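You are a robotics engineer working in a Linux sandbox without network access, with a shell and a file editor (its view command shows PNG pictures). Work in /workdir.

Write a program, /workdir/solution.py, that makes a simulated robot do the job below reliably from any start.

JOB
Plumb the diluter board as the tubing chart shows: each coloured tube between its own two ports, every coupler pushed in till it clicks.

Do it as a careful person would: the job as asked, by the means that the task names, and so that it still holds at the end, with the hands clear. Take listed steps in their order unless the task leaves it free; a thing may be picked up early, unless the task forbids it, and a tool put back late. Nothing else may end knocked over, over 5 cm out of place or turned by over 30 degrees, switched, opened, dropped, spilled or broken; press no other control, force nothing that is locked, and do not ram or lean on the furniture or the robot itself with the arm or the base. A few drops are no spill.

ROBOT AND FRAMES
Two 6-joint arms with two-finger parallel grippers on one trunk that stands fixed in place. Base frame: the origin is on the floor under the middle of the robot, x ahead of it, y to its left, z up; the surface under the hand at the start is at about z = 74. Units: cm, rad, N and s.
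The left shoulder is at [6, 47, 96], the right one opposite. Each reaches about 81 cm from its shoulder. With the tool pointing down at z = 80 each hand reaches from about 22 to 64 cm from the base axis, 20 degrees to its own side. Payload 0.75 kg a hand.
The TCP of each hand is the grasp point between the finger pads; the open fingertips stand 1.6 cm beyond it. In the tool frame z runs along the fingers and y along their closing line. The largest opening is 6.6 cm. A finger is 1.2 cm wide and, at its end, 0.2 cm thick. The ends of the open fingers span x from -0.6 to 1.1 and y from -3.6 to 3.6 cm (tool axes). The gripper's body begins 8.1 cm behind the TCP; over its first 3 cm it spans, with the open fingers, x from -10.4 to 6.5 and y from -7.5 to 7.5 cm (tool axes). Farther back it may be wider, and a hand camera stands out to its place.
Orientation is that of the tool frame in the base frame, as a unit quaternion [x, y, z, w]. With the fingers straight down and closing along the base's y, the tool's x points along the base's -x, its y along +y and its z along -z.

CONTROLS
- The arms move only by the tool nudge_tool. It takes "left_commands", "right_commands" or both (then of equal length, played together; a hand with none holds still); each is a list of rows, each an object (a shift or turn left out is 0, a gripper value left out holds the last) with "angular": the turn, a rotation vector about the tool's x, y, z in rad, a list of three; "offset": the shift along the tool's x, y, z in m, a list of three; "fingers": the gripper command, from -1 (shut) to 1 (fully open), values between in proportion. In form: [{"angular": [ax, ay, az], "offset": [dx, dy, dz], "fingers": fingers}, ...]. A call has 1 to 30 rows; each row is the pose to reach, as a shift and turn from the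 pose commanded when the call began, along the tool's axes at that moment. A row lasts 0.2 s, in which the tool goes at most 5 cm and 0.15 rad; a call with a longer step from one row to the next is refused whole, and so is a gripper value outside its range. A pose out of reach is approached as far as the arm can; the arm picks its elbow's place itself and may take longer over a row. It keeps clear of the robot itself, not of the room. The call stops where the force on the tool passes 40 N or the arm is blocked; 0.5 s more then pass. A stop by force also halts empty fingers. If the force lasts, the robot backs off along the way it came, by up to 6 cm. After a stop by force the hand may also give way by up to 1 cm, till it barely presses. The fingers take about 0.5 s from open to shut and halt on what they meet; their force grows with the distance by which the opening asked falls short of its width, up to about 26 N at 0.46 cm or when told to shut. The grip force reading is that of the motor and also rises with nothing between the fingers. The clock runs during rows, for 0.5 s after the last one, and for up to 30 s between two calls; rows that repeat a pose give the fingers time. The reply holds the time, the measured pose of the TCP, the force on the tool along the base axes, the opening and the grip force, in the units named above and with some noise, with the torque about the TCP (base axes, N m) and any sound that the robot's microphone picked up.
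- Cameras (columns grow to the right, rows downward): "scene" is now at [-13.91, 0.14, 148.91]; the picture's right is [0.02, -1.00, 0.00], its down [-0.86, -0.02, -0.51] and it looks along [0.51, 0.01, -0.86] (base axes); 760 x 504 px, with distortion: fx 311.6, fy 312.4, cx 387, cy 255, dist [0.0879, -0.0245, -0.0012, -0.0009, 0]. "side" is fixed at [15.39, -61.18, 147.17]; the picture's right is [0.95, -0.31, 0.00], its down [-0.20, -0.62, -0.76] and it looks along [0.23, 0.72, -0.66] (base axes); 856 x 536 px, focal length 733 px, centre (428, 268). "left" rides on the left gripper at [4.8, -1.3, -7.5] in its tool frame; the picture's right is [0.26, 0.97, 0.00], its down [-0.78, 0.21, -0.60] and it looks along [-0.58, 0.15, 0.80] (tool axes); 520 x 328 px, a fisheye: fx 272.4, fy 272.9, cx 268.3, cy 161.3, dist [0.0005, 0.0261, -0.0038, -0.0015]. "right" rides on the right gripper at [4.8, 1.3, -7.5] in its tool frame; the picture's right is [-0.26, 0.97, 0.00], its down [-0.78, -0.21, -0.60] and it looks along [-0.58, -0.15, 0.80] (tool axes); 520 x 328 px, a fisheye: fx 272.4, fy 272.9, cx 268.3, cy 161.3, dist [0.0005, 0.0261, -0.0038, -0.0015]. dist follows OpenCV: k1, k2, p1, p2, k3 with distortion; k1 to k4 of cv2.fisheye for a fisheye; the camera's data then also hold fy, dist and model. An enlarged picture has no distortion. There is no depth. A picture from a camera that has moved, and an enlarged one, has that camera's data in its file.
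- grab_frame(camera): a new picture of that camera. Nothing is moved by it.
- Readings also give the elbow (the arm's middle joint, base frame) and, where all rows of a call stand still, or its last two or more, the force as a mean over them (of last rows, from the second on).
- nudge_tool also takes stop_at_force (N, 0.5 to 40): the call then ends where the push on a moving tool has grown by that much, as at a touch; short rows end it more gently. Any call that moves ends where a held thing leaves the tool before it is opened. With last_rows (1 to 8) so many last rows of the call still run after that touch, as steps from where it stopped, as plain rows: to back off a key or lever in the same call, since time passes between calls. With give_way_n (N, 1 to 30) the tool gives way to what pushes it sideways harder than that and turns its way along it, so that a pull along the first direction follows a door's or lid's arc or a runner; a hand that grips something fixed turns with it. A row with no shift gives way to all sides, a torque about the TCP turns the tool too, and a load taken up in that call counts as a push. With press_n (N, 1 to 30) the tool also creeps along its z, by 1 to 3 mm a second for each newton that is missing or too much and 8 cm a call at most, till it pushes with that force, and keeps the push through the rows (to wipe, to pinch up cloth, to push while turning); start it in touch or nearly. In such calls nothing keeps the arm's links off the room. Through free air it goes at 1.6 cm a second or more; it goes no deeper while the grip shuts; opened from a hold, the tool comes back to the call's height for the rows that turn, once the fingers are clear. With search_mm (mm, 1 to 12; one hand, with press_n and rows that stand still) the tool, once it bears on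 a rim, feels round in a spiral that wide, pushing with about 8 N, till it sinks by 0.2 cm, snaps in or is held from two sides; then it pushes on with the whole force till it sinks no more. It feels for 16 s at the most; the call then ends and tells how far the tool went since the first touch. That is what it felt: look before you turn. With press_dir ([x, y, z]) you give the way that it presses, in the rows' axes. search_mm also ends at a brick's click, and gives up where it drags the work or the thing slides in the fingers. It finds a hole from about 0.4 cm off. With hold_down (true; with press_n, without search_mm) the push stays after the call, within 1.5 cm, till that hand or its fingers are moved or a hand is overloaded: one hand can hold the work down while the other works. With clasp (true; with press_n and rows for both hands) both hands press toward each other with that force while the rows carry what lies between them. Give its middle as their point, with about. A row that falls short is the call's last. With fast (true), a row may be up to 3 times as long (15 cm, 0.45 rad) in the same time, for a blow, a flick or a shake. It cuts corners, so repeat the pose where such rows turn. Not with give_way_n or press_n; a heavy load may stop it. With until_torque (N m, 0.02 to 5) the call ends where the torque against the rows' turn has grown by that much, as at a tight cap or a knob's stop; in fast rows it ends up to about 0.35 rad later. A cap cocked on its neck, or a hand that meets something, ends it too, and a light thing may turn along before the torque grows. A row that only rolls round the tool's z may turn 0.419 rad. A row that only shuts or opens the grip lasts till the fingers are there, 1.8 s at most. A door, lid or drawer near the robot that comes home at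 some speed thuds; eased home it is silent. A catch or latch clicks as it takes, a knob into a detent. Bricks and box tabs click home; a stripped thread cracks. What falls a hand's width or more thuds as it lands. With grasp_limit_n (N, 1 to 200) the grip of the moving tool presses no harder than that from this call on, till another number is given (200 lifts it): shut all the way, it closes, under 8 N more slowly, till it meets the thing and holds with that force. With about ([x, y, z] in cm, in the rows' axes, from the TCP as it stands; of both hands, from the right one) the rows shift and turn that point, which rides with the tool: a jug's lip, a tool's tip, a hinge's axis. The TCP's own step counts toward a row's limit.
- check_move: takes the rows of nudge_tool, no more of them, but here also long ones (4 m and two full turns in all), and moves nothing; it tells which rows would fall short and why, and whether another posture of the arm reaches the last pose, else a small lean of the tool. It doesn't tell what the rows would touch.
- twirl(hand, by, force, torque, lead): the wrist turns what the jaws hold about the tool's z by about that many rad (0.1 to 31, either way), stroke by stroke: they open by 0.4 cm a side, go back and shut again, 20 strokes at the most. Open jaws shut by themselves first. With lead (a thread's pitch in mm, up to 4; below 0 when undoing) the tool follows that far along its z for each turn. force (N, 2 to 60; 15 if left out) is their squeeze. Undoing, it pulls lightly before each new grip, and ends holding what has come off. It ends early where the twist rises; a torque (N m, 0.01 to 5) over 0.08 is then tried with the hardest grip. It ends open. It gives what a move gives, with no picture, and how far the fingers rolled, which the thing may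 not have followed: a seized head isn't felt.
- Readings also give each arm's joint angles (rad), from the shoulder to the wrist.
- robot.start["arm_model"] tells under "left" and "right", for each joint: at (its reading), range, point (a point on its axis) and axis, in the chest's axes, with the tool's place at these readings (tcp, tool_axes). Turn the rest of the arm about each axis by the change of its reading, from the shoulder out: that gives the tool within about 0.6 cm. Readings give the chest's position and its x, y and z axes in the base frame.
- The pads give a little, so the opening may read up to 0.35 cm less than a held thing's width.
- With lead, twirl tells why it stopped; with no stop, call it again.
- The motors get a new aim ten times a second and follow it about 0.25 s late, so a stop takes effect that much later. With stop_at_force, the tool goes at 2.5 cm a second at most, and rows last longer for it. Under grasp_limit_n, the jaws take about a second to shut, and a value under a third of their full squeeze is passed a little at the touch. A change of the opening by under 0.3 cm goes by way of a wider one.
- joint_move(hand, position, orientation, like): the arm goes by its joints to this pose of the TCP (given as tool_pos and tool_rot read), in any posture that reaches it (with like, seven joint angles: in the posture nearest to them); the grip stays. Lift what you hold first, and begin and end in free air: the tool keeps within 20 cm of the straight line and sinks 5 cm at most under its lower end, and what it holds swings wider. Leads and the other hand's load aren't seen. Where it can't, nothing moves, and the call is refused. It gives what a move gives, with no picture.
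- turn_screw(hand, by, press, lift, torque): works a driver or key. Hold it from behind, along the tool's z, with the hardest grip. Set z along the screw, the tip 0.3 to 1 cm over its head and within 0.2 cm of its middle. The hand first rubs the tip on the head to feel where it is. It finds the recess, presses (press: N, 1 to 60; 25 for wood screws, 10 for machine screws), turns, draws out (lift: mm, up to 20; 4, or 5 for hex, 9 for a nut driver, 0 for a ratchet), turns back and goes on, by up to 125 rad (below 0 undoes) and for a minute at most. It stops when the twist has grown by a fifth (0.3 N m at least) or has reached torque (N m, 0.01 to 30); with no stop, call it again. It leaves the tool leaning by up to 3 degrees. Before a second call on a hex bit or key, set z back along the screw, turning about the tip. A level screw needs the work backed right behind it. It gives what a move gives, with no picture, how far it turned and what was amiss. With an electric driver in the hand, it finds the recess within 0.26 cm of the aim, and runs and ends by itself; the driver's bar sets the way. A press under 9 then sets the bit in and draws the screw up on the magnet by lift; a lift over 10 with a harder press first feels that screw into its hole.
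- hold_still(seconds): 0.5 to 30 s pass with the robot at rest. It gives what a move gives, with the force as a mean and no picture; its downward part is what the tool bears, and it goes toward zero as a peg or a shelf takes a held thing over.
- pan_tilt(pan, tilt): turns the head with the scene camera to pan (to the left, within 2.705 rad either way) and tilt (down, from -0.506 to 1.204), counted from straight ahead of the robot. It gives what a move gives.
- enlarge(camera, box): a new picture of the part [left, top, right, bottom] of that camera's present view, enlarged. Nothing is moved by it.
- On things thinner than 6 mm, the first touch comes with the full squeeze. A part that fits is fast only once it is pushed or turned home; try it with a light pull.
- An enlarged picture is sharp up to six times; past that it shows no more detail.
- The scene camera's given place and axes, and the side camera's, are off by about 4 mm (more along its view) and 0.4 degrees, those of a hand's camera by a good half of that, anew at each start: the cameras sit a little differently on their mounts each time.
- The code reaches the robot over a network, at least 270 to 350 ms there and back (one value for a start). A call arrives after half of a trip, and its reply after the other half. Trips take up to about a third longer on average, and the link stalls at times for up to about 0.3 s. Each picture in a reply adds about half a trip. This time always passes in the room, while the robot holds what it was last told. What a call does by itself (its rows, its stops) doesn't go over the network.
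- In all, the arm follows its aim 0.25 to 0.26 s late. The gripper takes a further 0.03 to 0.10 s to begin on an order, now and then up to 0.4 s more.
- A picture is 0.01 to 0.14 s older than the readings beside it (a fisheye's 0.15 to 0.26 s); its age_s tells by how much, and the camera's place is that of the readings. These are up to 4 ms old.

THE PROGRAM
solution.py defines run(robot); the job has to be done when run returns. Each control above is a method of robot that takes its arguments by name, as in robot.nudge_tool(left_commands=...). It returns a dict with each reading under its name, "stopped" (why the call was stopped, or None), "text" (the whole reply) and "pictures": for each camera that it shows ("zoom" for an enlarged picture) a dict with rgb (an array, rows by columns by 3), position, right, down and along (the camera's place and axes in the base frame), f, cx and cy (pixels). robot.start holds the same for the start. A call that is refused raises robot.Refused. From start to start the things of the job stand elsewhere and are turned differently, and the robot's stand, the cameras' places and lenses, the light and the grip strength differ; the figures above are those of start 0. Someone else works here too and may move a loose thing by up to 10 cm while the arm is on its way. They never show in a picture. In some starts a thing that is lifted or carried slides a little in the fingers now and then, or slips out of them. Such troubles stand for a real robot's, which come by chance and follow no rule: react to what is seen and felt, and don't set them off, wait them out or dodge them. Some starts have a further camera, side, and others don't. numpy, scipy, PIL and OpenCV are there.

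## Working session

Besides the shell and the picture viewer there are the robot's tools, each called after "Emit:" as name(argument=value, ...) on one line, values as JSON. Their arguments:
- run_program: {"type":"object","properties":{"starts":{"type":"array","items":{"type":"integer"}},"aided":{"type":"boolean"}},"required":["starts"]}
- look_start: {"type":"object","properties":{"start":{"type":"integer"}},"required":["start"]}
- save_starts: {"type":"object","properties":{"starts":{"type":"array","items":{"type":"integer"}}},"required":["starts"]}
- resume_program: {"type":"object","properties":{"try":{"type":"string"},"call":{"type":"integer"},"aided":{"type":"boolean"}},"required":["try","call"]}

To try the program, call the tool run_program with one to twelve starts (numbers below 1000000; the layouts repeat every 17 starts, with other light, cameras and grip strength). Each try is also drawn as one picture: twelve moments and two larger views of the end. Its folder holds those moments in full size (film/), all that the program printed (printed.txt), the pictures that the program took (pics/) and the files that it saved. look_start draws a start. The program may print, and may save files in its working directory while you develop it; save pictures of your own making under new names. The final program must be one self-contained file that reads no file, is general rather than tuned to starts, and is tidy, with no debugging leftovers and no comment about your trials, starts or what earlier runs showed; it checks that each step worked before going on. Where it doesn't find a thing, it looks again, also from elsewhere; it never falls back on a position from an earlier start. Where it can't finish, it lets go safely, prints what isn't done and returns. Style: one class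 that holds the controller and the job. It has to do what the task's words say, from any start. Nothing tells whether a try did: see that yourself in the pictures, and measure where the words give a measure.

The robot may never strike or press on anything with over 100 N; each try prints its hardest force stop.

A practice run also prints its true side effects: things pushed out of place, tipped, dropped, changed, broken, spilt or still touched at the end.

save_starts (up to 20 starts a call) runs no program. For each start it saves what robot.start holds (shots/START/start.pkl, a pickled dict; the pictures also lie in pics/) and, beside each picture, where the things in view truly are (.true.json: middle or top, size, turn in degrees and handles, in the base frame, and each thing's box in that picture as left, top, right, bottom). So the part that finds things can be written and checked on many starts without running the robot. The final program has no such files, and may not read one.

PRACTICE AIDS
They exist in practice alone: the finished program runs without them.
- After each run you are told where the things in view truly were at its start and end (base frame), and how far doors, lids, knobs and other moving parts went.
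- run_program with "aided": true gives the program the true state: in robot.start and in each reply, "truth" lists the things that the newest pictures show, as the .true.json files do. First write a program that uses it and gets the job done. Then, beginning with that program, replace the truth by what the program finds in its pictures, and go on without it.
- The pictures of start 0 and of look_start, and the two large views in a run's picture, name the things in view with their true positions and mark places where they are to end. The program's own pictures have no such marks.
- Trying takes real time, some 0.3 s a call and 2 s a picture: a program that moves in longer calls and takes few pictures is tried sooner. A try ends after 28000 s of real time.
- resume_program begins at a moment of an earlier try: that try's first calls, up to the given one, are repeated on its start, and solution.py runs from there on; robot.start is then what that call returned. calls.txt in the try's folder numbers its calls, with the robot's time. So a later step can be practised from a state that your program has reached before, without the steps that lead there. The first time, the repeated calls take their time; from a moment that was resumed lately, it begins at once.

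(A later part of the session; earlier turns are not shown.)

```bash
cd /workdir && cat src/b_vision.py
```

```text
# ---------------------------------------------------------------- looking

HUES = {"blue": 220, "green": 139, "red": 2, "yellow": 47}
COLOURS = (*HUES, "black")


def ramp(values, zero, one):
    return np.clip((values - zero) / (one - zero), 0, 1)


def grey_cast(rgb):
    """The colour that this camera gives to the grey things that fill most of its view."""
    pixels = cv2.blur(rgb.astype(np.float32), (5, 5))[::4, ::4].reshape(-1, 3)
    pixels = pixels[(pixels.min(axis=1) > 35) & (pixels.max(axis=1) < 245)]
    return np.median(pixels / pixels.mean(axis=1, keepdims=True), axis=0)


def develop(shot, place, cast=None):
    """An enlarged picture, taken from this place, with its colour cast taken out."""
    cast = grey_cast(shot["rgb"]) if cast is None else cast
    rgb = cv2.GaussianBlur((shot["rgb"] / cast / 255).astype(np.float32), (0, 0), 0.7)
    value = rgb.max(axis=2)
    return {"rgb": rgb, "hsv": cv2.cvtColor(rgb, cv2.COLOR_RGB2HSV), "cast": cast,
            "shade": np.log(value + 0.03) + 0.6 * (value - rgb.min(axis=2)) / (value + 0.1),
            "eye": place[:3, 3], "view": inverse(place),
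            "f": shot["f"], "cx": shot["cx"], "cy": shot["cy"]}


def disc(radius):
    return cv2.getStructuringElement(cv2.MORPH_ELLIPSE, (2 * int(radius) + 1,) * 2)


def likeness(picture, colour, depth):
    """For each pixel, from 0 to 1, how much it looks like a tube of this colour at this depth."""
    hue, saturation, value = cv2.split(picture["hsv"])
    if colour in HUES:
        off_hue = np.abs((hue - HUES[colour] + 180) % 360 - 180)
        slack = 10 if colour == "yellow" else 24
        return ramp(off_hue, slack, slack / 2) * ramp(saturation, 0.3, 0.5)
    scale = picture["f"] / depth
    around = cv2.morphologyEx(cv2.medianBlur(value, 5), cv2.MORPH_CLOSE,
                              np.ones((2 * int(2.2 * scale) + 1,) * 2, np.uint8))
    dark = ramp(value / (around + 0.01), 0.6, np.interp(scale, (15, 25), (0.42, 0.28)))
    dark = cv2.morphologyEx(dark, cv2.MORPH_CLOSE, disc(4))
    return dark * ramp(saturation * value / (around + 0.01), 0.25, 0.12)


def cover(picture, bodies):
    """A mask of what these convex bodies, each a set of points, hide in the picture."""
    mask = np.zeros(picture["shade"].shape, np.uint8)
    for points in bodies:
        pixels = np.clip(project(picture, points), -9999, 9999).astype(np.int32)
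        cv2.fillConvexPoly(mask, cv2.convexHull(pixels), 1)
    return mask.astype(np.float32)


def scattered(spread, count):
    return np.random.default_rng(0).uniform(-1, 1, (int(count), len(spread))) * spread


def climb(score, trials, step, rounds=10):
    """The best parameters, and their score, found by scattering ever closer round the best."""
    random = np.random.default_rng(0)
    for _ in range(rounds):
        best = trials[np.argsort(-score(trials))[:8]]
        scatter = random.normal(size=(len(best), 40, len(step))) * step
        trials = np.concatenate([best, (best[:, None] + scatter).reshape(-1, len(step))])
        step = step * 0.8
    scores = score(trials)
    return trials[scores.argmax()], float(scores.max())


def fit_edges(picture, outline, start, spread, reach, hidden=None):
    """Lay a model's outline on the picture's edges, keeping within spread of start.

    outline(parameters) gives points and their outward directions. Returns the parameters and
    the share of the points in view that ended on an edge."""
    spread = np.asarray(spread, float)
    parameters = np.array(start, float)
    height, width = picture["shade"].shape
    for window in np.geomspace(max(reach, 2.5), 2.5, 6):
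        points, outward = outline(parameters)
        pixels = project(picture, points)
        normals = unit(project(picture, points + 0.01 * outward) - pixels)
        steps = np.arange(-np.ceil(window) - 1, np.ceil(window) + 1.1, 0.25)
        across = pixels[:, None] + steps[:, None] * normals[:, None]
        sideways = normals[:, None, ::-1] * [1, -1]
        profile = sum(sample(picture["rgb"], across + side * sideways) for side in (-1.5, 0, 1.5))
        slope = np.linalg.norm(profile[:, 8:] - profile[:, :-8], axis=2)
        slope /= profile.mean(axis=(1, 2))[:, None] + 0.15
        steps = steps[4:-4]
        peak = (slope * np.exp(-0.5 * (steps / window) ** 2)).argmax(axis=1)
        strength = slope[np.arange(len(peak)), peak]
        crest = np.maximum(slope - 0.6 * strength[:, None], 0)
        crest *= np.abs(steps - steps[peak][:, None]) < 2
        misses = (crest * steps).sum(axis=1) / (crest.sum(axis=1) + 1e-9)
        seen = ((pixels > 2) & (pixels < [width - 3, height - 3])).all(axis=1)
        if hidden is not None:
            seen &= sample(hidden, pixels[None])[0] < 0.5
        trust = seen * ramp(strength, 0.06, 0.3)
        gradient = np.column_stack([
            ((project(picture, outline(parameters + nudge)[0]) - pixels) * normals).sum(axis=1)
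            for nudge in np.diag(spread * 1e-3)]) * 1e3
        change = np.zeros(len(spread))
        for scale in (window, window / 2, window / 4):
            weights = 2 * trust / (1 + ((misses - gradient @ change) / scale) ** 2) ** 2
            change = np.linalg.solve(
                gradient.T * weights @ gradient + np.eye(len(spread)),
                gradient.T @ (weights * misses) - (parameters - start) / spread)
        parameters = parameters + change * spread
    on_edge = (np.abs(misses - gradient @ change) < 1.2) & (trust > 0.2)
    return parameters, on_edge.sum() / max(seen.sum(), 0.4 * len(seen))


# A coupler's profile, as (place along its axis, radius).
BARREL, STEM, TIP = 0.74, 0.32, 2.1
FRONT_RIM = np.array([(0.62, BARREL), (0.7, 0.66)])
REAR_RIM = np.array([(-1.7, BARREL), (-TIP, 0.49)])
TIP_RIM = np.array([(1.8, STEM), (TIP, 0.17)])


def silhouette(eye, centres, axis, stem=False):
    """Points on the outlines of couplers seen from eye, and the outward direction at each."""
    to_eye = eye - centres
    along = (to_eye * axis).sum(axis=-1, keepdims=True)
    away = np.maximum(np.linalg.norm(to_eye - along * axis, axis=-1, keepdims=True), 1.5)
    sideways = np.cross(axis, to_eye) / away
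    lengthways = axis * np.linalg.norm(to_eye, axis=-1, keepdims=True) / away
    sides = [(place, BARREL) for place in np.linspace(-1.6, 0.55, 12)]
    ends = [(FRONT_RIM, 1, (0.4, 0.46, 0.52, 0.58)), (REAR_RIM, -1, (0.37, 0.44))]
    if stem:
        sides += [(place, STEM) for place in np.linspace(1.1, 1.7, 4)]
        ends += [(FRONT_RIM, 1, (0.05, 0.15, 0.25, 0.63)), (TIP_RIM, 1, (0.03, 0.09))]
    points, outward = [], []
    for place, radius in sides:
        for sign in (1, -1):
            points.append(centres + place * axis
                          + sign * sideways * radius / np.sqrt(1 - (radius / away) ** 2))
            outward.append(sign * sideways)
    for rim, end, offsets in ends:
        for offset in offsets:
            bulge = np.sqrt(rim[:, 1] ** 2 - offset ** 2) * np.sign(end * (rim[:, 0] - along))
            places = along + (rim[:, 0] - along) * away / (away - bulge)
            place = end * (end * places).max(axis=-1, keepdims=True)
            for sign in (1, -1):
                points.append(centres + place * axis + sign * offset * sideways)
                outward.append(end * lengthways)
    return np.stack(points, axis=-2), np.stack(outward, axis=-2)


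def coupler_scores(picture, like, centres, axis, gap, hidden=None):
    """How well couplers at these places match the likeness image: 1 at best, 0 for no match."""
    def look(points):
        pixels = project(picture, points)
        seen = 1 if hidden is None else 1 - sample(hidden, pixels)
        return sample(like, pixels) * seen + 0.3 * (1 - seen)

    points, outward = silhouette(picture["eye"], centres, axis)
    contrast = look(points - gap * outward) - look(points + gap * outward)
    spine = look(centres[:, None] + np.array([-3.0, -2.5, -1.5, -0.7, 0.1, 1.7])[:, None]
                 * axis[:, None])
    return 0.7 * contrast.mean(axis=1) + spine @ [0.075, 0.075, 0.05, 0.05, 0.05, -0.15]


def edge_scores(picture, centres, axis, gap, hidden):
    """How much the picture changes across the outlines of couplers at these places, up to 1."""
    points, outward = silhouette(picture["eye"], centres, axis, stem=True)
    inside, outside = (sample(picture["rgb"], project(picture, points + side * outward))
                       for side in (-gap, gap))
    change = np.linalg.norm(inside - outside, axis=-1) / ((inside + outside).mean(axis=-1) + 0.1)
    seen = 1 - sample(hidden, project(picture, points))
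    return (np.tanh(4 * change) * seen + 0.5 * (1 - seen)).mean(axis=1)


def fit_coupler(picture, colour, centre, axis, reach, lean, hidden, pinch=None):
    """Find a coupler within reach (cm) and lean (rad) of a guess in a close picture.

    pinch is the closing line of the fingers if they hold it. Returns its centre and axis, how
    well its colour matches and how much of its outline lies on edges, both from 0 to 1."""
    depth = distance(centre, picture["eye"])
    like = likeness(picture, colour, depth)
    sideways = np.cross(axis, centre - picture["eye"]) if pinch is None else pinch
    shifts = axes(sideways, centre - picture["eye"])
    tilts = axes(axis, sideways)[:, :2]
    spread = np.array([min(reach, 2.0), reach, reach, lean, lean])
    step, slack = np.array([0.4, 0.15, 0.15, 0.08, 0.1]), np.array([0.6, 0.2, 0.2, 0.1, 0.15])
    if pinch is not None:
        spread[2:4] = step[2:4] = slack[2:4] = 0.03, 0.015

    def placed(parameters):
        return (centre + parameters[..., :3] @ shifts.T,
                unit(axis + parameters[..., 3:] @ tilts.T))

    def score(gap, edges):
        return lambda trials: (
            coupler_scores(picture, like, *placed(trials), max(gap, 0.1), hidden)
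            + (edges and edges * edge_scores(picture, *placed(trials), gap, hidden))
            - 0.02 * ((trials / spread) ** 2).sum(axis=1))

    def outline(parameters):
        return silhouette(picture["eye"], *placed(parameters), stem=True)

    def refined(start, slack, bonus=0.0):
        fine, on_edge = fit_edges(picture, outline, start, slack, 0.06 * picture["f"] / depth, hidden)
        return on_edge + bonus, on_edge, fine

    fits = [] if pinch is None else [refined(np.zeros(5), slack * [1, 1, 1, 1, 0.3], 0.12)]
    if not fits or fits[0][1] < 0.85:
        rough, _ = climb(score(0.25, 0), scattered(spread, 400 + 1500 * reach ** 2), step, 6)
        seeds = [[rough, 0 * rough]]
        if lean > 0.5:
            seeds += [[climb(score(0.25, 0), [*rough[:4], tilt] + scattered(step * [4, 4, 4, 3, 0], 900),
                             step * [1, 1, 1, 1, 0], 3)[0]] for tilt in (-1.4, -0.55, 0, 0.55, 1.4)]
        for guesses in seeds:
            near = np.concatenate([guess + scattered(step * 1.5, 1500) for guess in guesses])
            rough, _ = climb(score(0.07, 2), near, step / 2, 8)
            rough, _ = climb(score(0.035, 3), rough[None], step / 4, 6)
            found = placed(rough)[1]
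            oddness = (ramp(found[2], 0.15, 0.6) + angle_between(found, axis) / 3) * (pinch is None)
            fits += [refined(rough + [0, 0, 0, 0, tilt], slack, -0.3 * (abs(tilt) + oddness))
                     for tilt in (0, 0.1, -0.1)]
    _, on_edge, fine = max(fits, key=lambda fit: fit[0])
    match = coupler_scores(picture, like, *placed(fine[None]), 0.12, hidden)[0]
    return *placed(fine), match, on_edge


def coupler_cover(picture, centre, axis):
    """A mask of what this coupler hides."""
    frame = pose_of(centre, axes(axis, centre - picture["eye"]))
    return cover(picture, [carry(frame, np.concatenate([circle(radius + 0.04, 16) + place * UP
                                                        for place in places]))
                           for radius, places in ((BARREL, (-1.8, 0.7)), (STEM, (0.7, 2.0)))])


def circle(radius, count):
    angles = np.arange(count) * 2 * np.pi / count
    return radius * np.column_stack([np.cos(angles), np.sin(angles), np.zeros(count)])


def ring_contrast(picture, centres, radius, hidden=None):
    """How much paler than a port's ring, at each of these places, a circle of this radius is."""
    pale, dark = (project(picture, centres[:, None] + circle(size, 16)) for size in (radius, 0.64))
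    contrast = np.tanh(2 * (sample(picture["shade"], pale) - sample(picture["shade"], dark)))
    if hidden is None:
        return contrast.mean(axis=1)
    seen = 1 - np.maximum(sample(hidden, pale), sample(hidden, dark))
    return (contrast * seen).sum(axis=1) / np.maximum(seen.sum(axis=1), 10)


def ring_scores(picture, centres, hidden=None):
    return ring_contrast(picture, centres, RING_RADIUS + 0.19, hidden)


def fit_port(picture, centre, reach, hidden):
    """Find a port within reach of a guess: (centre, normal), or None.

    A port is a dark ring on a paler block, with a bright rim round its hole."""
    frame = axes(centre - picture["eye"], UP)
    spread = np.array([0.7, 1, 1]) * reach
    rim, ray = circle(1, 64), frame[:, 2]
    wall = RING_HEIGHT * (rim @ ray < 0)[:, None]

    def score(trials):
        centres = centre + trials @ frame.T
        return (ring_scores(picture, centres, hidden)
                + 0.4 * ring_contrast(picture, centres, HOLE_RIM, hidden)
                - 0.03 * ((trials / spread) ** 2).sum(axis=1))

    def outline(parameters):
        tilt = turn([*parameters[3:], 0])
        return (centre + frame @ parameters[:3] + (RING_RADIUS * rim - wall * UP) @ tilt.T,
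                unit(np.cross(ray, np.cross(UP, rim) @ tilt.T)))

    trials = scattered(spread, 600 + 2500 * reach ** 2)
    for _ in range(4):
        rough, _ = climb(score, trials, np.array([0.06, 0.1, 0.5]))
        fine, on_edge = fit_edges(picture, outline, [*rough, 0, 0], [0.2, 0.2, 1.0, 0.06, 0.06],
                                  0.1 * picture["f"] / distance(centre, picture["eye"]), hidden)
        found = centre + frame @ fine[:3]
        if (on_edge > 0.6 and ring_scores(picture, found[None], hidden)[0] > 0.3
                and ring_contrast(picture, found[None], HOLE_RIM, hidden)[0] > 0.2):
            return found, turn([*fine[3:], 0]) @ UP
        trials = trials[np.linalg.norm(trials[:, :2] - rough[:2], axis=1) > 0.4 * min(reach, 2)]
    return None


def board_pose(parameters):
    return pose_of([parameters[0], parameters[1], 0], turn([0, 0, parameters[2]]))


def find_board(picture):
    """The board's pose, from the pattern of its ten rings, and how clearly they show."""
    cell = 0.25
    xs, ys = np.arange(25, 80, cell), np.arange(-45, 45, cell)
    grid = np.stack(np.meshgrid(xs, ys, [PORT_Z], indexing="ij"), axis=-1)[:, :, 0]
    rings = np.stack([ring_scores(picture, row) for row in grid]).astype(np.float32)

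    def score(trials):
        places = (trials[:, :1] + 1j * trials[:, 1:2]
                  + np.exp(1j * trials[:, 2:]) * (PORT_XY @ [1, 1j]))
        cells = np.stack([places.imag - ys[0], places.real - xs[0]], axis=-1) / cell
        return sample(rings, cells).mean(axis=1)

    peaks = np.argwhere((rings == cv2.dilate(rings, disc(4))) & (rings > 0.25))
    peaks = peaks[np.argsort(-rings[tuple(peaks.T)])[:80]]
    if len(peaks) < 5:
        return np.eye(4), 0.0
    trials = np.array([[*(grid[tuple(peak)][:2] - turn([0, 0, yaw])[:2, :2] @ port), yaw]
                       for peak in peaks for port in PORT_XY[4:8]
                       for yaw in np.arange(-0.6, 0.61, 0.02)])
    best, match = climb(score, trials, np.array([0.15, 0.15, 0.01]))
    return board_pose(best), match


def finger_points(opening, sign, back, x, y):
    """Points of a finger, back from its end: x from -1 to 1 across it, y from 0 to 1 outward."""
    back, x, y = np.broadcast_arrays(back, x, y)
    thickness = (1 - y) * 0.088 * back + y * (0.17 + 0.29 * back)
    return np.stack([x * (0.55 + 0.27 * back), sign * (opening / 2 + thickness), 1.6 - back], axis=-1)


def finger_cover(picture, tool, opening):
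    corners = np.meshgrid([0, 6.0], [-1, 1], [0, 1])
    return cover(picture, [carry(tool, finger_points(opening, sign, *corners).reshape(-1, 3))
                           for sign in (1, -1)])


def fit_fingers(picture, tool, opening):
    """How far the fingers seem to lie from their place, in tool axes, and how sure that is."""
    back, across = np.linspace(0.15, 1.6, 10), np.linspace(-0.75, 0.75, 10)
    points = np.concatenate([finger_points(opening, sign, *edge) for sign in (1, -1)
                             for edge in ((back, 1, 1), (back, -1, 0), (0, across, 0))])
    outward = np.repeat(unit([direction for sign in (1, -1) for direction in
                              ((1, 0.3 * sign, 0.8), (0, -sign, 0), (0, -sign, 0))]), 10, axis=0)

    def score(trials):
        outside, inside = (sample(picture["shade"], project(
            picture, carry(tool, points + gap * outward + trials[:, None]))) for gap in (0.1, -0.1))
        return np.tanh(2 * (outside - inside)).mean(axis=1)

    rough, _ = climb(score, scattered([1, 1, 1], 4000), np.full(3, 0.1))
    return fit_edges(picture, lambda shift: (carry(tool, points + shift), outward @ tool[:3, :3].T),
                     rough, np.full(3, 0.3), 0.06 * picture["f"] / 10)


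def thick_spots(like, radius, count):
    """Pixels in the middle of the thickest patches of a likeness image, the thickest first."""
    mean = cv2.GaussianBlur(like, (0, 0), 0.6 * radius)
    spots = np.argwhere((mean == cv2.dilate(mean, disc(2 * radius))) & (mean > 0.35))
    kept = []
    for spot in spots[np.argsort(-mean[tuple(spots.T)])][:50 * count]:
        if len(kept) < count and all(distance(spot[::-1], other) > 2 * radius for other in kept):
            kept.append(spot[::-1].astype(float))
    return kept


def read_chart(picture, board):
    """The two ports of each colour, as the dots on the chart behind the board show; or None."""
    hue, saturation, _ = cv2.split(cv2.blur(picture["hsv"], (5, 5)))
    field = (np.abs(hue - 42) < 14) & (saturation > 0.14) & (saturation < 0.42)
    field = field * (1 - cover(picture, [carry(board, [(x, y, z) for x in (-60, 9) for y in (-40, 40)
                                                       for z in (TABLE_Z, 75.5)])]))
    field = cv2.morphologyEx(field.astype(np.uint8), cv2.MORPH_OPEN, disc(2))
    contours, _ = cv2.findContours(field, cv2.RETR_EXTERNAL, cv2.CHAIN_APPROX_SIMPLE)
    if not contours:
        return None
    sheet = cv2.fillConvexPoly(np.zeros(field.shape, np.float32),
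                               cv2.convexHull(max(contours, key=cv2.contourArea)), 1)
    depth = distance(carry(board, [18, 0, 87]), picture["eye"])
    dots = [dot for colour in COLOURS for dot in
            thick_spots(likeness(picture, colour, depth) * sheet, 0.7 * picture["f"] / depth, 2)]
    if len(dots) != len(PORTS):
        return None
    dots, pattern = np.array(dots), -PORT_XY[:, ::-1]
    scaled = [(points - points.mean(axis=0)) / points.std(axis=0) * pattern.std(axis=0)
              for points in (dots, pattern)]
    _, order = linear_sum_assignment(cdist(*scaled, "sqeuclidean"))
    mapping, _ = cv2.findHomography(dots, pattern[order])
    if mapping is None or np.abs(
            cv2.perspectiveTransform(dots[None], mapping)[0] - pattern[order]).max() > 1.2:
        return None
    names = np.array(list(PORTS))[order].reshape(-1, 2).tolist()
    return dict(zip(COLOURS, names))


def floor_under(board, point):
    return PLATE_Z if (np.abs(carry(inverse(board), point)[:2]) < [7.7, 21.5]).all() else TABLE_Z


def resting_height(axis):
    """How high a coupler's centre is above what it lies or stands on."""
    sink = np.abs(axis[..., 2])
    return np.maximum(TIP * sink, 0.6 * sink + BARREL * np.sqrt(1 - sink ** 2))


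def strand_score(like, start, toward, scale, length, swing):
    """How well a tube leaves the pixel start in about this direction, from 0 to 1.

    scale is the number of pixels to a cm."""
    def look(points):
        return sample(like, np.stack([points.real, points.imag], axis=-1))

    offsets, bends = np.meshgrid(np.linspace(-swing, swing, 21), np.linspace(-0.3, 0.3, 25))
    steps = 0.5 * scale * np.exp(1j * (heading_of(toward) + offsets.reshape(-1, 1)
                                       + bends.reshape(-1, 1) * np.arange(0, length, 0.5)))
    line = complex(*start) + np.cumsum(steps, axis=1)
    beside = (look(line + 1.6j * steps) + look(line - 1.6j * steps)) / 2
    return float((look(line) - beside).mean(axis=1).max())


def end_score(picture, like, centre, axis):
    """0 where a tube leaves this coupler's rear and none its front; less where it isn't so."""
    rear, front = project(picture, [centre - TIP * axis, centre + 0.7 * axis])
    scale = picture["f"] / distance(centre, picture["eye"])
    return 0.3 * (strand_score(like, rear, rear - front, scale, 7, 0.7) - 1
                  - strand_score(like, front, front - rear, scale, 4, 1.2))


def resting_coupler(picture, like, board, pixel, outward_from=None):
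    """The coupler that best explains a thick patch of the overview, and its score.

    It lies flat, or stands on its tip if its tube arches over from the port outward_from."""
    below = at_height(picture, pixel, 76.0)
    floor = floor_under(board, below)

    def placed(trials):
        heading, dip = trials[..., 2], np.clip(trials[..., 3], 0, 1.5)
        axis = np.stack([np.cos(heading) * np.cos(dip), np.sin(heading) * np.cos(dip),
                         -np.sin(dip)], axis=-1)
        height = floor + resting_height(axis) - 0.7 * axis[..., 2]
        return at_height(picture, pixel + trials[..., :2], height[..., None]) + 0.7 * axis, axis

    def score(trials):
        centres, axis = placed(trials)
        if outward_from is None:
            oddness = np.abs(axis[:, 2])
        else:
            usual = 0.6 * unit((centres - outward_from) * [1, 1, 0]) - 0.8 * UP
            oddness = 0.5 * np.linalg.norm(axis - usual, axis=1)
        end_on = ramp(np.abs(axis @ sight(picture, pixel)), 0.9, 1.0)
        return coupler_scores(picture, like, centres, axis, 0.2) - 0.15 * oddness - 0.3 * end_on

    scale = picture["f"] / distance(picture["eye"], below)
    trials = np.random.default_rng(0).uniform([-0.5 * scale, -0.5 * scale, -np.pi, -0.5],
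                                              [0.5 * scale, 0.5 * scale, np.pi, 1.4], (1000, 4))
    step = np.array([0.15 * scale, 0.15 * scale, 0.15, 0.15])
    best, _ = climb(score, trials, step, 5)
    fits = [climb(score, best + [[0, 0, flip, 0]], step / 2, 5) for flip in (0, np.pi)]
    return max(((placed(fit), match + end_score(picture, like, *placed(fit))) for fit, match in fits),
               key=lambda fit: fit[1])


def upright_coupler(picture, like, centre):
    """The coupler that stands in a port with its centre near this place, and its score."""
    def score(shifts):
        return (coupler_scores(picture, like, centre + shifts, np.tile(-UP, (len(shifts), 1)), 0.2)
                - 0.1 * (shifts ** 2).sum(axis=1))

    shift, match = climb(score, scattered([0.5, 0.5, 0.5], 200), np.full(3, 0.1), 3)
    return (centre + shift, -UP), match
```

```bash
cd /workdir && cat src/c_plan.py && cat dev/tail.py
```

```text
# ---------------------------------------------------------------- shapes and ways

GRIP_ANGLE = np.radians(52)     # between the fingers and a coupler that is to be plugged in
FINGER_CORNER = np.array([0.55, 0.0, 1.6])
NECK = 3.4                      # from a coupler's centre to where its tube can be gripped instead
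HELD_WIDTH, PICK_OPENING, WIDE_OPENING = 1.3, 2.7, 5.0
SEATED_Z, HOVER_Z = 78.85, 82.8
STANDOFF = 0.65                 # of a tube's length: how far a loose end stands from an upright one
LONGEST_TUBE = 45.0
DECK_X, DECK_Z = 18.3, 83.0
TABLE_TOP = (-31, 11), (-42, 27.5)      # in the board's frame

# The board's parts, as (x from, x to, y from, y to, top).
BOARD_PARTS = np.array(
    [(-8.2, 8.2, -21.8, 21.8, PLATE_Z), (-5.5, 5.2, 17.3, 20.7, PORT_Z),
     (-5.5, 5.2, -20.7, -17.3, PORT_Z), (3.2, 6.4, -4.6, 4.6, 78.4),
     (-5.4, -3.4, -12.0, 12.0, 77.3), (-5.3, -3.5, -8.9, -7.1, 79.2),
     (-0.5, 0.5, 20.7, 23.0, 77.2), (-0.5, 0.5, -23.0, -20.7, 77.2)]
    + [(x - 2.0, x + 1.4, y - 1.5, y + 1.5, PORT_Z) for x, y in PORT_XY if abs(y) < 15])
KNOB = (-4.4, -8.0)


def box_points(low, high, spacing=1.5):
    """Points all over the surface of a box."""
    lines = [np.linspace(a, b, int(np.ceil((b - a) / spacing)) + 1) for a, b in zip(low, high)]
    points = np.stack(np.meshgrid(*lines), axis=-1).reshape(-1, 3)
    return points[((points == low) | (points == high)).any(axis=1)]


@functools.cache
def gripper_points(opening):
    """The surface of a gripper, its cameras and its wrist, in the tool frame."""
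    grid = np.meshgrid([0, 0.5, 1, 1.6, 2.4, 3.4, 4.5, 5.6, 6.8, 8], [-1, 0, 1], [0, 1])
    fingers = [finger_points(opening, sign, *grid).reshape(-1, 3) for sign in (1, -1)]
    return np.concatenate(fingers + [
        box_points((-3.5, -7.5, -10.4), (2.6, 7.5, -8.0)),
        box_points((3.0, -2.4, -11.0), (6.3, 2.4, -7.0)),
        box_points((-11.2, -2.2, -13.8), (-5.0, 2.2, -9.6), 2.1),
        box_points((-3.5, -3.5, -23.0), (3.5, 3.5, -11.0), 2.4)])


@functools.cache
def gripper_tree(opening):
    return cKDTree(gripper_points(opening))


def solid_gaps(points, parts):
    """How far points in the board's frame are from the table, the chart and these parts."""
    x, y, z = np.moveaxis(points, -1, 0)
    gaps = np.minimum(z - TABLE_Z, 11.5 + 0.35 * (z - TABLE_Z) - x)
    low = z < parts[:, 4].max() + 2
    x, y, z = x[low, None], y[low, None], z[low, None]
    beyond = np.stack([np.maximum(parts[:, 0] - x, x - parts[:, 1]),
                       np.maximum(parts[:, 2] - y, y - parts[:, 3]), z - parts[:, 4]])
    outside = np.linalg.norm(np.maximum(beyond, 0), axis=0) + np.minimum(beyond.max(axis=0), 0)
    gaps[low] = np.minimum(gaps[low], outside.min(axis=1))
    return gaps


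def arch(first, second, length):
    """Points along a tube whose couplers' centres are this far apart when it lies straight."""
    part = np.linspace(0, 1, 25)[:, None]
    (start, leave), (end, arrive) = [(centre - TIP * axis, -axis) for centre, axis in (first, second)]
    for handle in np.arange(1.0, length):
        curve = ((1 - part) ** 3 * start + 3 * (1 - part) ** 2 * part * (start + handle * leave)
                 + 3 * (1 - part) * part ** 2 * (end + handle * arrive) + part ** 3 * end)
        if np.linalg.norm(np.diff(curve, axis=0), axis=1).sum() > length - 2 * TIP:
            break
    return curve


def grasp_pose(centre, axis, inward, angle=GRIP_ANGLE):
    """The tool's pose on a coupler, the fingers coming in along inward, at angle to its axis.

    The fingers' ends stay well behind the barrel's front, which has to reach the port."""
    rotation = axes(np.cos(angle) * axis + np.sin(angle) * inward, axis)
    standing = ramp(abs(axis[2]), 0.2, 0.6)
    lowest = max(np.cos(angle), 0) * 2 * FINGER_CORNER[0] + 1.2 * abs(rotation[2, 1]) * (1 - standing)
    depth = 0.57 - lowest + 0.25 * standing
    return pose_of(centre - 0.15 * axis + depth * inward - rotation @ FINGER_CORNER, rotation)


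def neck_of(held):
    """How far behind the usual place the fingers have this coupler."""
    return float((held[0] - FINGER_CORNER) @ held[1]) - 0.15


def backed_off(grasp, back):
    """The pose from which the fingers slide onto a coupler."""
    return shifted(grasp, back * unit(UP - 2 * grasp[:3, 2]))


def posed(held, centre, axis, inward):
    """The tool's pose that has the held coupler at this place, the fingers coming along inward."""
    rotation = axes(axis, inward) @ axes(held[1], UP).T
    return pose_of(centre - rotation @ held[0], rotation)


def moved(pose, coupler):
    return carry(pose, coupler[0]), pose[:3, :3] @ coupler[1]


def standing_at(place, port):
    """A loose coupler that stands on its tip at this place, its tube arching over from the port."""
    axis = 0.6 * unit((place - port) * [1, 1, 0]) - 0.8 * UP
    return np.array([*place[:2], TABLE_Z + resting_height(axis)]), axis


def along_line(stops, count):
    """Evenly spaced points on the line through these stops."""
    run = np.concatenate([[0], np.cumsum(np.linalg.norm(np.diff(stops, axis=0), axis=1) + 1e-6)])
    marks = np.linspace(0, run[-1], count)
    return np.column_stack([np.interp(marks, run, column) for column in np.transpose(stops)])


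def swing_onto(direction, goal):
    """The least turn, as a rotation vector, that takes one direction onto another."""
    normal = np.cross(direction, goal)
    return normal / max(np.linalg.norm(normal), 1e-9) * angle_between(direction, goal)


def tilt_and_yaw(start, end):
    """The turn from one pose to another, as a tilt (a level rotation vector) and then a yaw."""
    rotation = end[:3, :3] @ start[:3, :3].T
    tilt = swing_onto(rotation[2], UP)
    return tilt, heading_of(rotation @ turn(tilt)[0])


def carrying(start, point, stops, tilt, yaw, timing):
    """Tool poses that take a point of the tool by the stops, while it tilts and yaws.

    timing gives the shares of the way at which tilting, then yawing, begin and end."""
    stops = np.array([carry(start, point), *stops])
    rate = np.linalg.norm(tilt) / (timing[1] - timing[0]) + abs(yaw) / (timing[3] - timing[2])
    count = int(max(np.linalg.norm(np.diff(stops, axis=0), axis=1).sum() / 2, rate / 0.09)) + 2
    path = []
    for share, place in zip(np.linspace(0, 1, count), along_line(stops, count)):
        rotation = (turn(UP * yaw * ramp(share, *timing[2:]))
                    @ turn(tilt * ramp(share, *timing[:2])) @ start[:3, :3])
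        path.append(pose_of(place - rotation @ point, rotation))
    return path[1:]


def trailed(loose, stops, length, standoff):
    """Where a tube's loose end comes to rest when the other goes by the stops.

    standoff is the share of the tube's length that the ends are then apart at the most."""
    loose = loose[:2]
    for share, held in zip(np.linspace(0, 1, 40), along_line(stops, 40)[:, :2]):
        reach = length * (1 - (1 - standoff) * ramp(share, 0, 0.5))
        loose = held + unit(loose - held) * np.clip(distance(loose, held), 0.85 * reach, reach)
    return np.array([*loose, TABLE_Z + BARREL])


# ================================================================ DEV TAIL
import os, pickle, time, traceback
np.set_printoptions(precision=2, suppress=True, linewidth=220)
os.makedirs('dbg', exist_ok=True)
_TR = open('trace.txt', 'w'); _S = {'depth': 0, 'P': None, 'n': 0, 'pic': 0}
def note(*a):
    P = _S['P']; t = P.readings['t'] if P is not None and hasattr(P, 'readings') else 0
    print('%6.1f #%-3d' % (t, _S['n']), '  ' * _S['depth'] + ' '.join(fmt(x) for x in a), file=_TR, flush=True)
def fmt(x):
    if isinstance(x, np.ndarray):
        if x.shape == (4, 4): return '<%s z%s>' % (fmt(x[:3, 3]), fmt(x[:3, 2]))
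        if x.size > 12: return 'arr%s' % (x.shape,)
        return '[' + ' '.join('%.2f' % v for v in x.ravel()) + ']'
    if isinstance(x, (float, np.floating)): return '%.2f' % x
    if isinstance(x, dict) and 'cost' in x:
        if x['cost'] == np.inf: return 'NOPLAN'
        B = lambda p: '%.0f,%.0f' % tuple(carry(inverse(_S['P'].board), carry(p, x['held'][0]))[:2])
        return 'PLAN %.1f %s a%.0f %s>%s h%.0f' % (x['cost'], x['hand'][0], np.degrees(angle_between(x['held'][1], UP)), B(x['start']), x['port'] or B(x['final']), np.degrees(heading_of(x['final'][:3, 2])))
    if isinstance(x, dict): return 'pic%d' % x['id'] if 'id' in x else '{' + ', '.join('%s:%s' % (k, fmt(v)) for k, v in x.items()) + '}'
    if isinstance(x, (list, tuple)): return '[%d items]' % len(x) if len(x) > 7 else '(' + ', '.join(fmt(v) for v in x) + ')'
    return str(x)
def _bgr(p): return np.ascontiguousarray((np.clip(p['rgb'] / max(0.3, np.percentile(p['rgb'], 99)), 0, 1) ** 0.85 * 255).astype(np.uint8)[..., ::-1])
def _dots(im, p, P, c=(255, 0, 255), r=1.3):
    for u in project(p, np.reshape(P, (-1, 3))): cv2.circle(im, tuple(np.round(np.clip(u, -9999, 9999) * 16).astype(int)), int(r * 16), c, -1, cv2.LINE_AA, 4)
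def _draw(p, P, c=(255, 0, 255), text=''):
    im = p.setdefault('im', None)
    if im is None: im = p['im'] = _bgr(p); p['ln'] = 0; cv2.putText(im, str(p['id']), (4, im.shape[0] - 8), 0, 0.9, (0, 255, 255), 2)
    _dots(im, p, P, c); p['ln'] += 1
    cv2.putText(im, text, (4, 22 * p['ln']), 0, 0.7, c, 2)
    cv2.imwrite('dbg/%03d.jpg' % p['id'], im)
_develop = develop
def develop(shot, place, cast=None):
    p = _develop(shot, place, cast); _S['pic'] += 1; p['id'] = _S['pic']
    P = _S['P']
    pickle.dump(({k: shot[k] for k in ('f', 'cx', 'cy')}, cv2.imencode('.png', shot['rgb'])[1], place, p['cast'], P.readings.get('truth'),
                 {k: v for k, v in P.readings.items() if k not in ('pictures', 'truth', 'arm_model')}, dict(P.drift), P.board), open('dbg/%03d.pkl' % p['id'], 'wb'))
    _draw(p, np.zeros((0, 3)))
    return p
def _keep(name, p, a, r):
    with open('dbg/fits.pkl', 'ab') as f: pickle.dump((name, p['id'], [cv2.imencode('.png', (x * 255).astype(np.uint8))[1] if isinstance(x, np.ndarray) and x.size > 9999 else x for x in a], r), f)
_fc, _fp, _ff = fit_coupler, fit_port, fit_fingers
def fit_coupler(p, *a):
    r = _fc(p, *a); note('fit_coupler', p, a[0], 'at', r[0], 'd', r[0] - a[1], 'ax', r[1], 'deg', np.degrees(angle_between(r[1], a[2])), 'm', r[2], r[3])
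    _draw(p, silhouette(p['eye'], r[0], r[1], True)[0], text='c %.2f %.2f' % r[2:4]); _keep('coupler', p, a, r); return r
def fit_port(p, *a):
    r = _fp(p, *a); _keep('port', p, a, r)
    if r is None: note('fit_port', p, 'NONE'); _draw(p, a[0] + circle(0.1, 8), (0, 0, 255), 'no port'); return r
    note('fit_port', p, 'd', r[0] - a[0], 'n', r[1])
    _draw(p, r[0] + circle(RING_RADIUS, 24) @ axes(r[1], [1, 0, 0]).T, (0, 255, 0), 'p'); return r
def fit_fingers(p, tool, opening):
    r = _ff(p, tool, opening); note('fit_fingers', p, r)
    back = np.linspace(0, 1.6, 8)
    _draw(p, carry(tool, np.concatenate([finger_points(opening, s, back, *e) for s in (1, -1) for e in ((1, 1), (-1, 0))]) + r[0]), (255, 255, 0), 'f %.2f' % r[1]); _keep('fingers', p, (tool, opening), r); return r
def _trace(name, args=True):
    f = getattr(Plumber, name, None)
    if f is None: return
    def g(self, *a, **k):
        _S['P'] = self; note('>', name, *(a if args else a[:1]), *([k] if k else [])); _S['depth'] += 1; t0 = time.process_time()
        try: r = f(self, *a, **k)
        finally: _S['depth'] -= 1
        note('<', name, r, '(%.1fs cpu)' % (time.process_time() - t0)); return r
    setattr(Plumber, name, g)
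for _n in ('find_board_and_chart calibrate approach pick search find_port line_up plug push_home let_go advance put_down deliver').split(): _trace(_n)
_call = Plumber.call
def call(self, control, **k):
    _S['P'] = self
    with open('states.pkl', 'ab') as f: pickle.dump((_S['n'], {a: ({x: y for x, y in b.items() if x not in ('pictures', 'truth', 'arm_model')} if a == 'readings' else b) for a, b in self.__dict__.items() if a not in ('robot', 'lenses', 'scene_look', 'overview')}), f)
    r = _call(self, control, **k); _S['n'] += 1
    with open('calls.pkl', 'ab') as f: pickle.dump((control, k, {a: b for a, b in r.items() if a != 'pictures'}), f)
    if not os.path.exists('lenses.pkl'): pickle.dump(self.lenses, open('lenses.pkl', 'wb'))
    extra = [l for l in r['text'].split('\n') if any(w in l for w in ('heard', 'reach', 'short', 'felt', 'sank', 'touch', 'left the', 'slid', 'search', 'spiral'))]
    if r.get('stopped') or extra: note('!!', control, r.get('stopped'), ' | '.join(extra)[:400])
    return r
Plumber.call = call
_drive = Plumber.drive
def drive(self, hand, targets, opening=None, loads=0):
    r = _drive(self, hand, targets, opening, loads); g = shifted(tool_at(hand, targets[-1]), -self.drift[hand]); t = self.tool(hand)
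    note('push' if np.ndim(loads) else 'drive', hand[0], len(targets), 'to', g[:3, 3], 'err', t[:3, 3] - g[:3, 3], 'dq', ((self.joints(hand, t) - targets[-1]) * 1e3).round().astype(int).tolist(), 'w', self.opening(hand), 'F', np.array(self.readings[hand + '_contact_force']).round().astype(int).tolist(), '' if r else 'STOPPED')
    return r
Plumber.drive = drive
_sp = Plumber.sight_port
def sight_port(self, hand, colour, port, reach):
    ok, r = _sp(self, hand, colour, port, reach); t = self.tool(hand); c, x = self.held
    s = 'held %s a%.1f y%.1f' % (fmt(c), np.degrees(np.arctan2(x[0], x[2])), np.degrees(x[1]))
    if r: F = axes(r[1], t[:3, 2]); s = 'tip-port(fwd,left,up) %s tilt %s ' % (fmt((self.tip(hand) - r[0]) @ F), fmt(np.degrees((t[:3, :3] @ x) @ F)[:2])) + s
    note('SIGHT', s, '' if ok else 'LOST'); return ok, r
Plumber.sight_port = sight_port
_grip = Plumber.grip
def grip(self, hand, opening, **k):
    r = _grip(self, hand, opening, **k); note('grip', hand[0], opening, '->', self.opening(hand), self.readings[hand + '_finger_force']); return r
Plumber.grip = grip
_survey = Plumber.survey
def survey(self, *a, **k):
    looks = []; sl = self.scene_look
    self.scene_look = lambda *b: looks.append(sl(*b)) or looks[-1]
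    before = dict(self.seated)
    try: r = _survey(self, *a, **k)
    finally: del self.scene_look
    if before != self.seated: note('!! UNSEATED', str(set(before) - set(self.seated)))
    T = self.readings.get('truth') or []
    for col, cs in self.loose.items():
        for c in cs:
            _draw(looks[-1], silhouette(looks[-1]['eye'], *c, True)[0])
            ts = [np.array(t['centre']) - c[0] for t in T if t['name'] == col + ' coupler']
            note('  seen', col, looks[-1], c[0], c[1], 'true-seen', min(ts, key=np.linalg.norm) if ts else None)
    return r
Plumber.survey = survey
def run(robot):
    if 'RESUME' in globals():
        d = '/workdir/runs/%s/' % RESUME[0]; P = Plumber.__new__(Plumber); P.robot = robot; _S['n'] = RESUME[1]
        if os.path.exists(d + 'states.pkl'):
            P.lenses = pickle.load(open(d + 'lenses.pkl', 'rb')); f = open(d + 'states.pkl', 'rb')
            while True:
                n, st = pickle.load(f)
                if n == RESUME[1]: break
            P.__dict__.update(st); P.readings.update(robot.start)
        else:
            P.readings = dict(robot.start); P.lenses = {}; P.drift = {h: np.zeros(3) for h in SIDE}; P.lead = {h: np.zeros(6) for h in SIDE}; P.seated = {}
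    else: P = Plumber(robot)
    _S['P'] = P
    try: (DEV_RUN(P) if 'DEV_RUN' in globals() else P.run())
    except Exception:
        note(traceback.format_exc()); print(traceback.format_exc()[-600:])
    note('END seated', P.seated); print('t=%.0f calls=%d pics=%d' % (P.readings['t'], _S['n'], _S['pic']))
```

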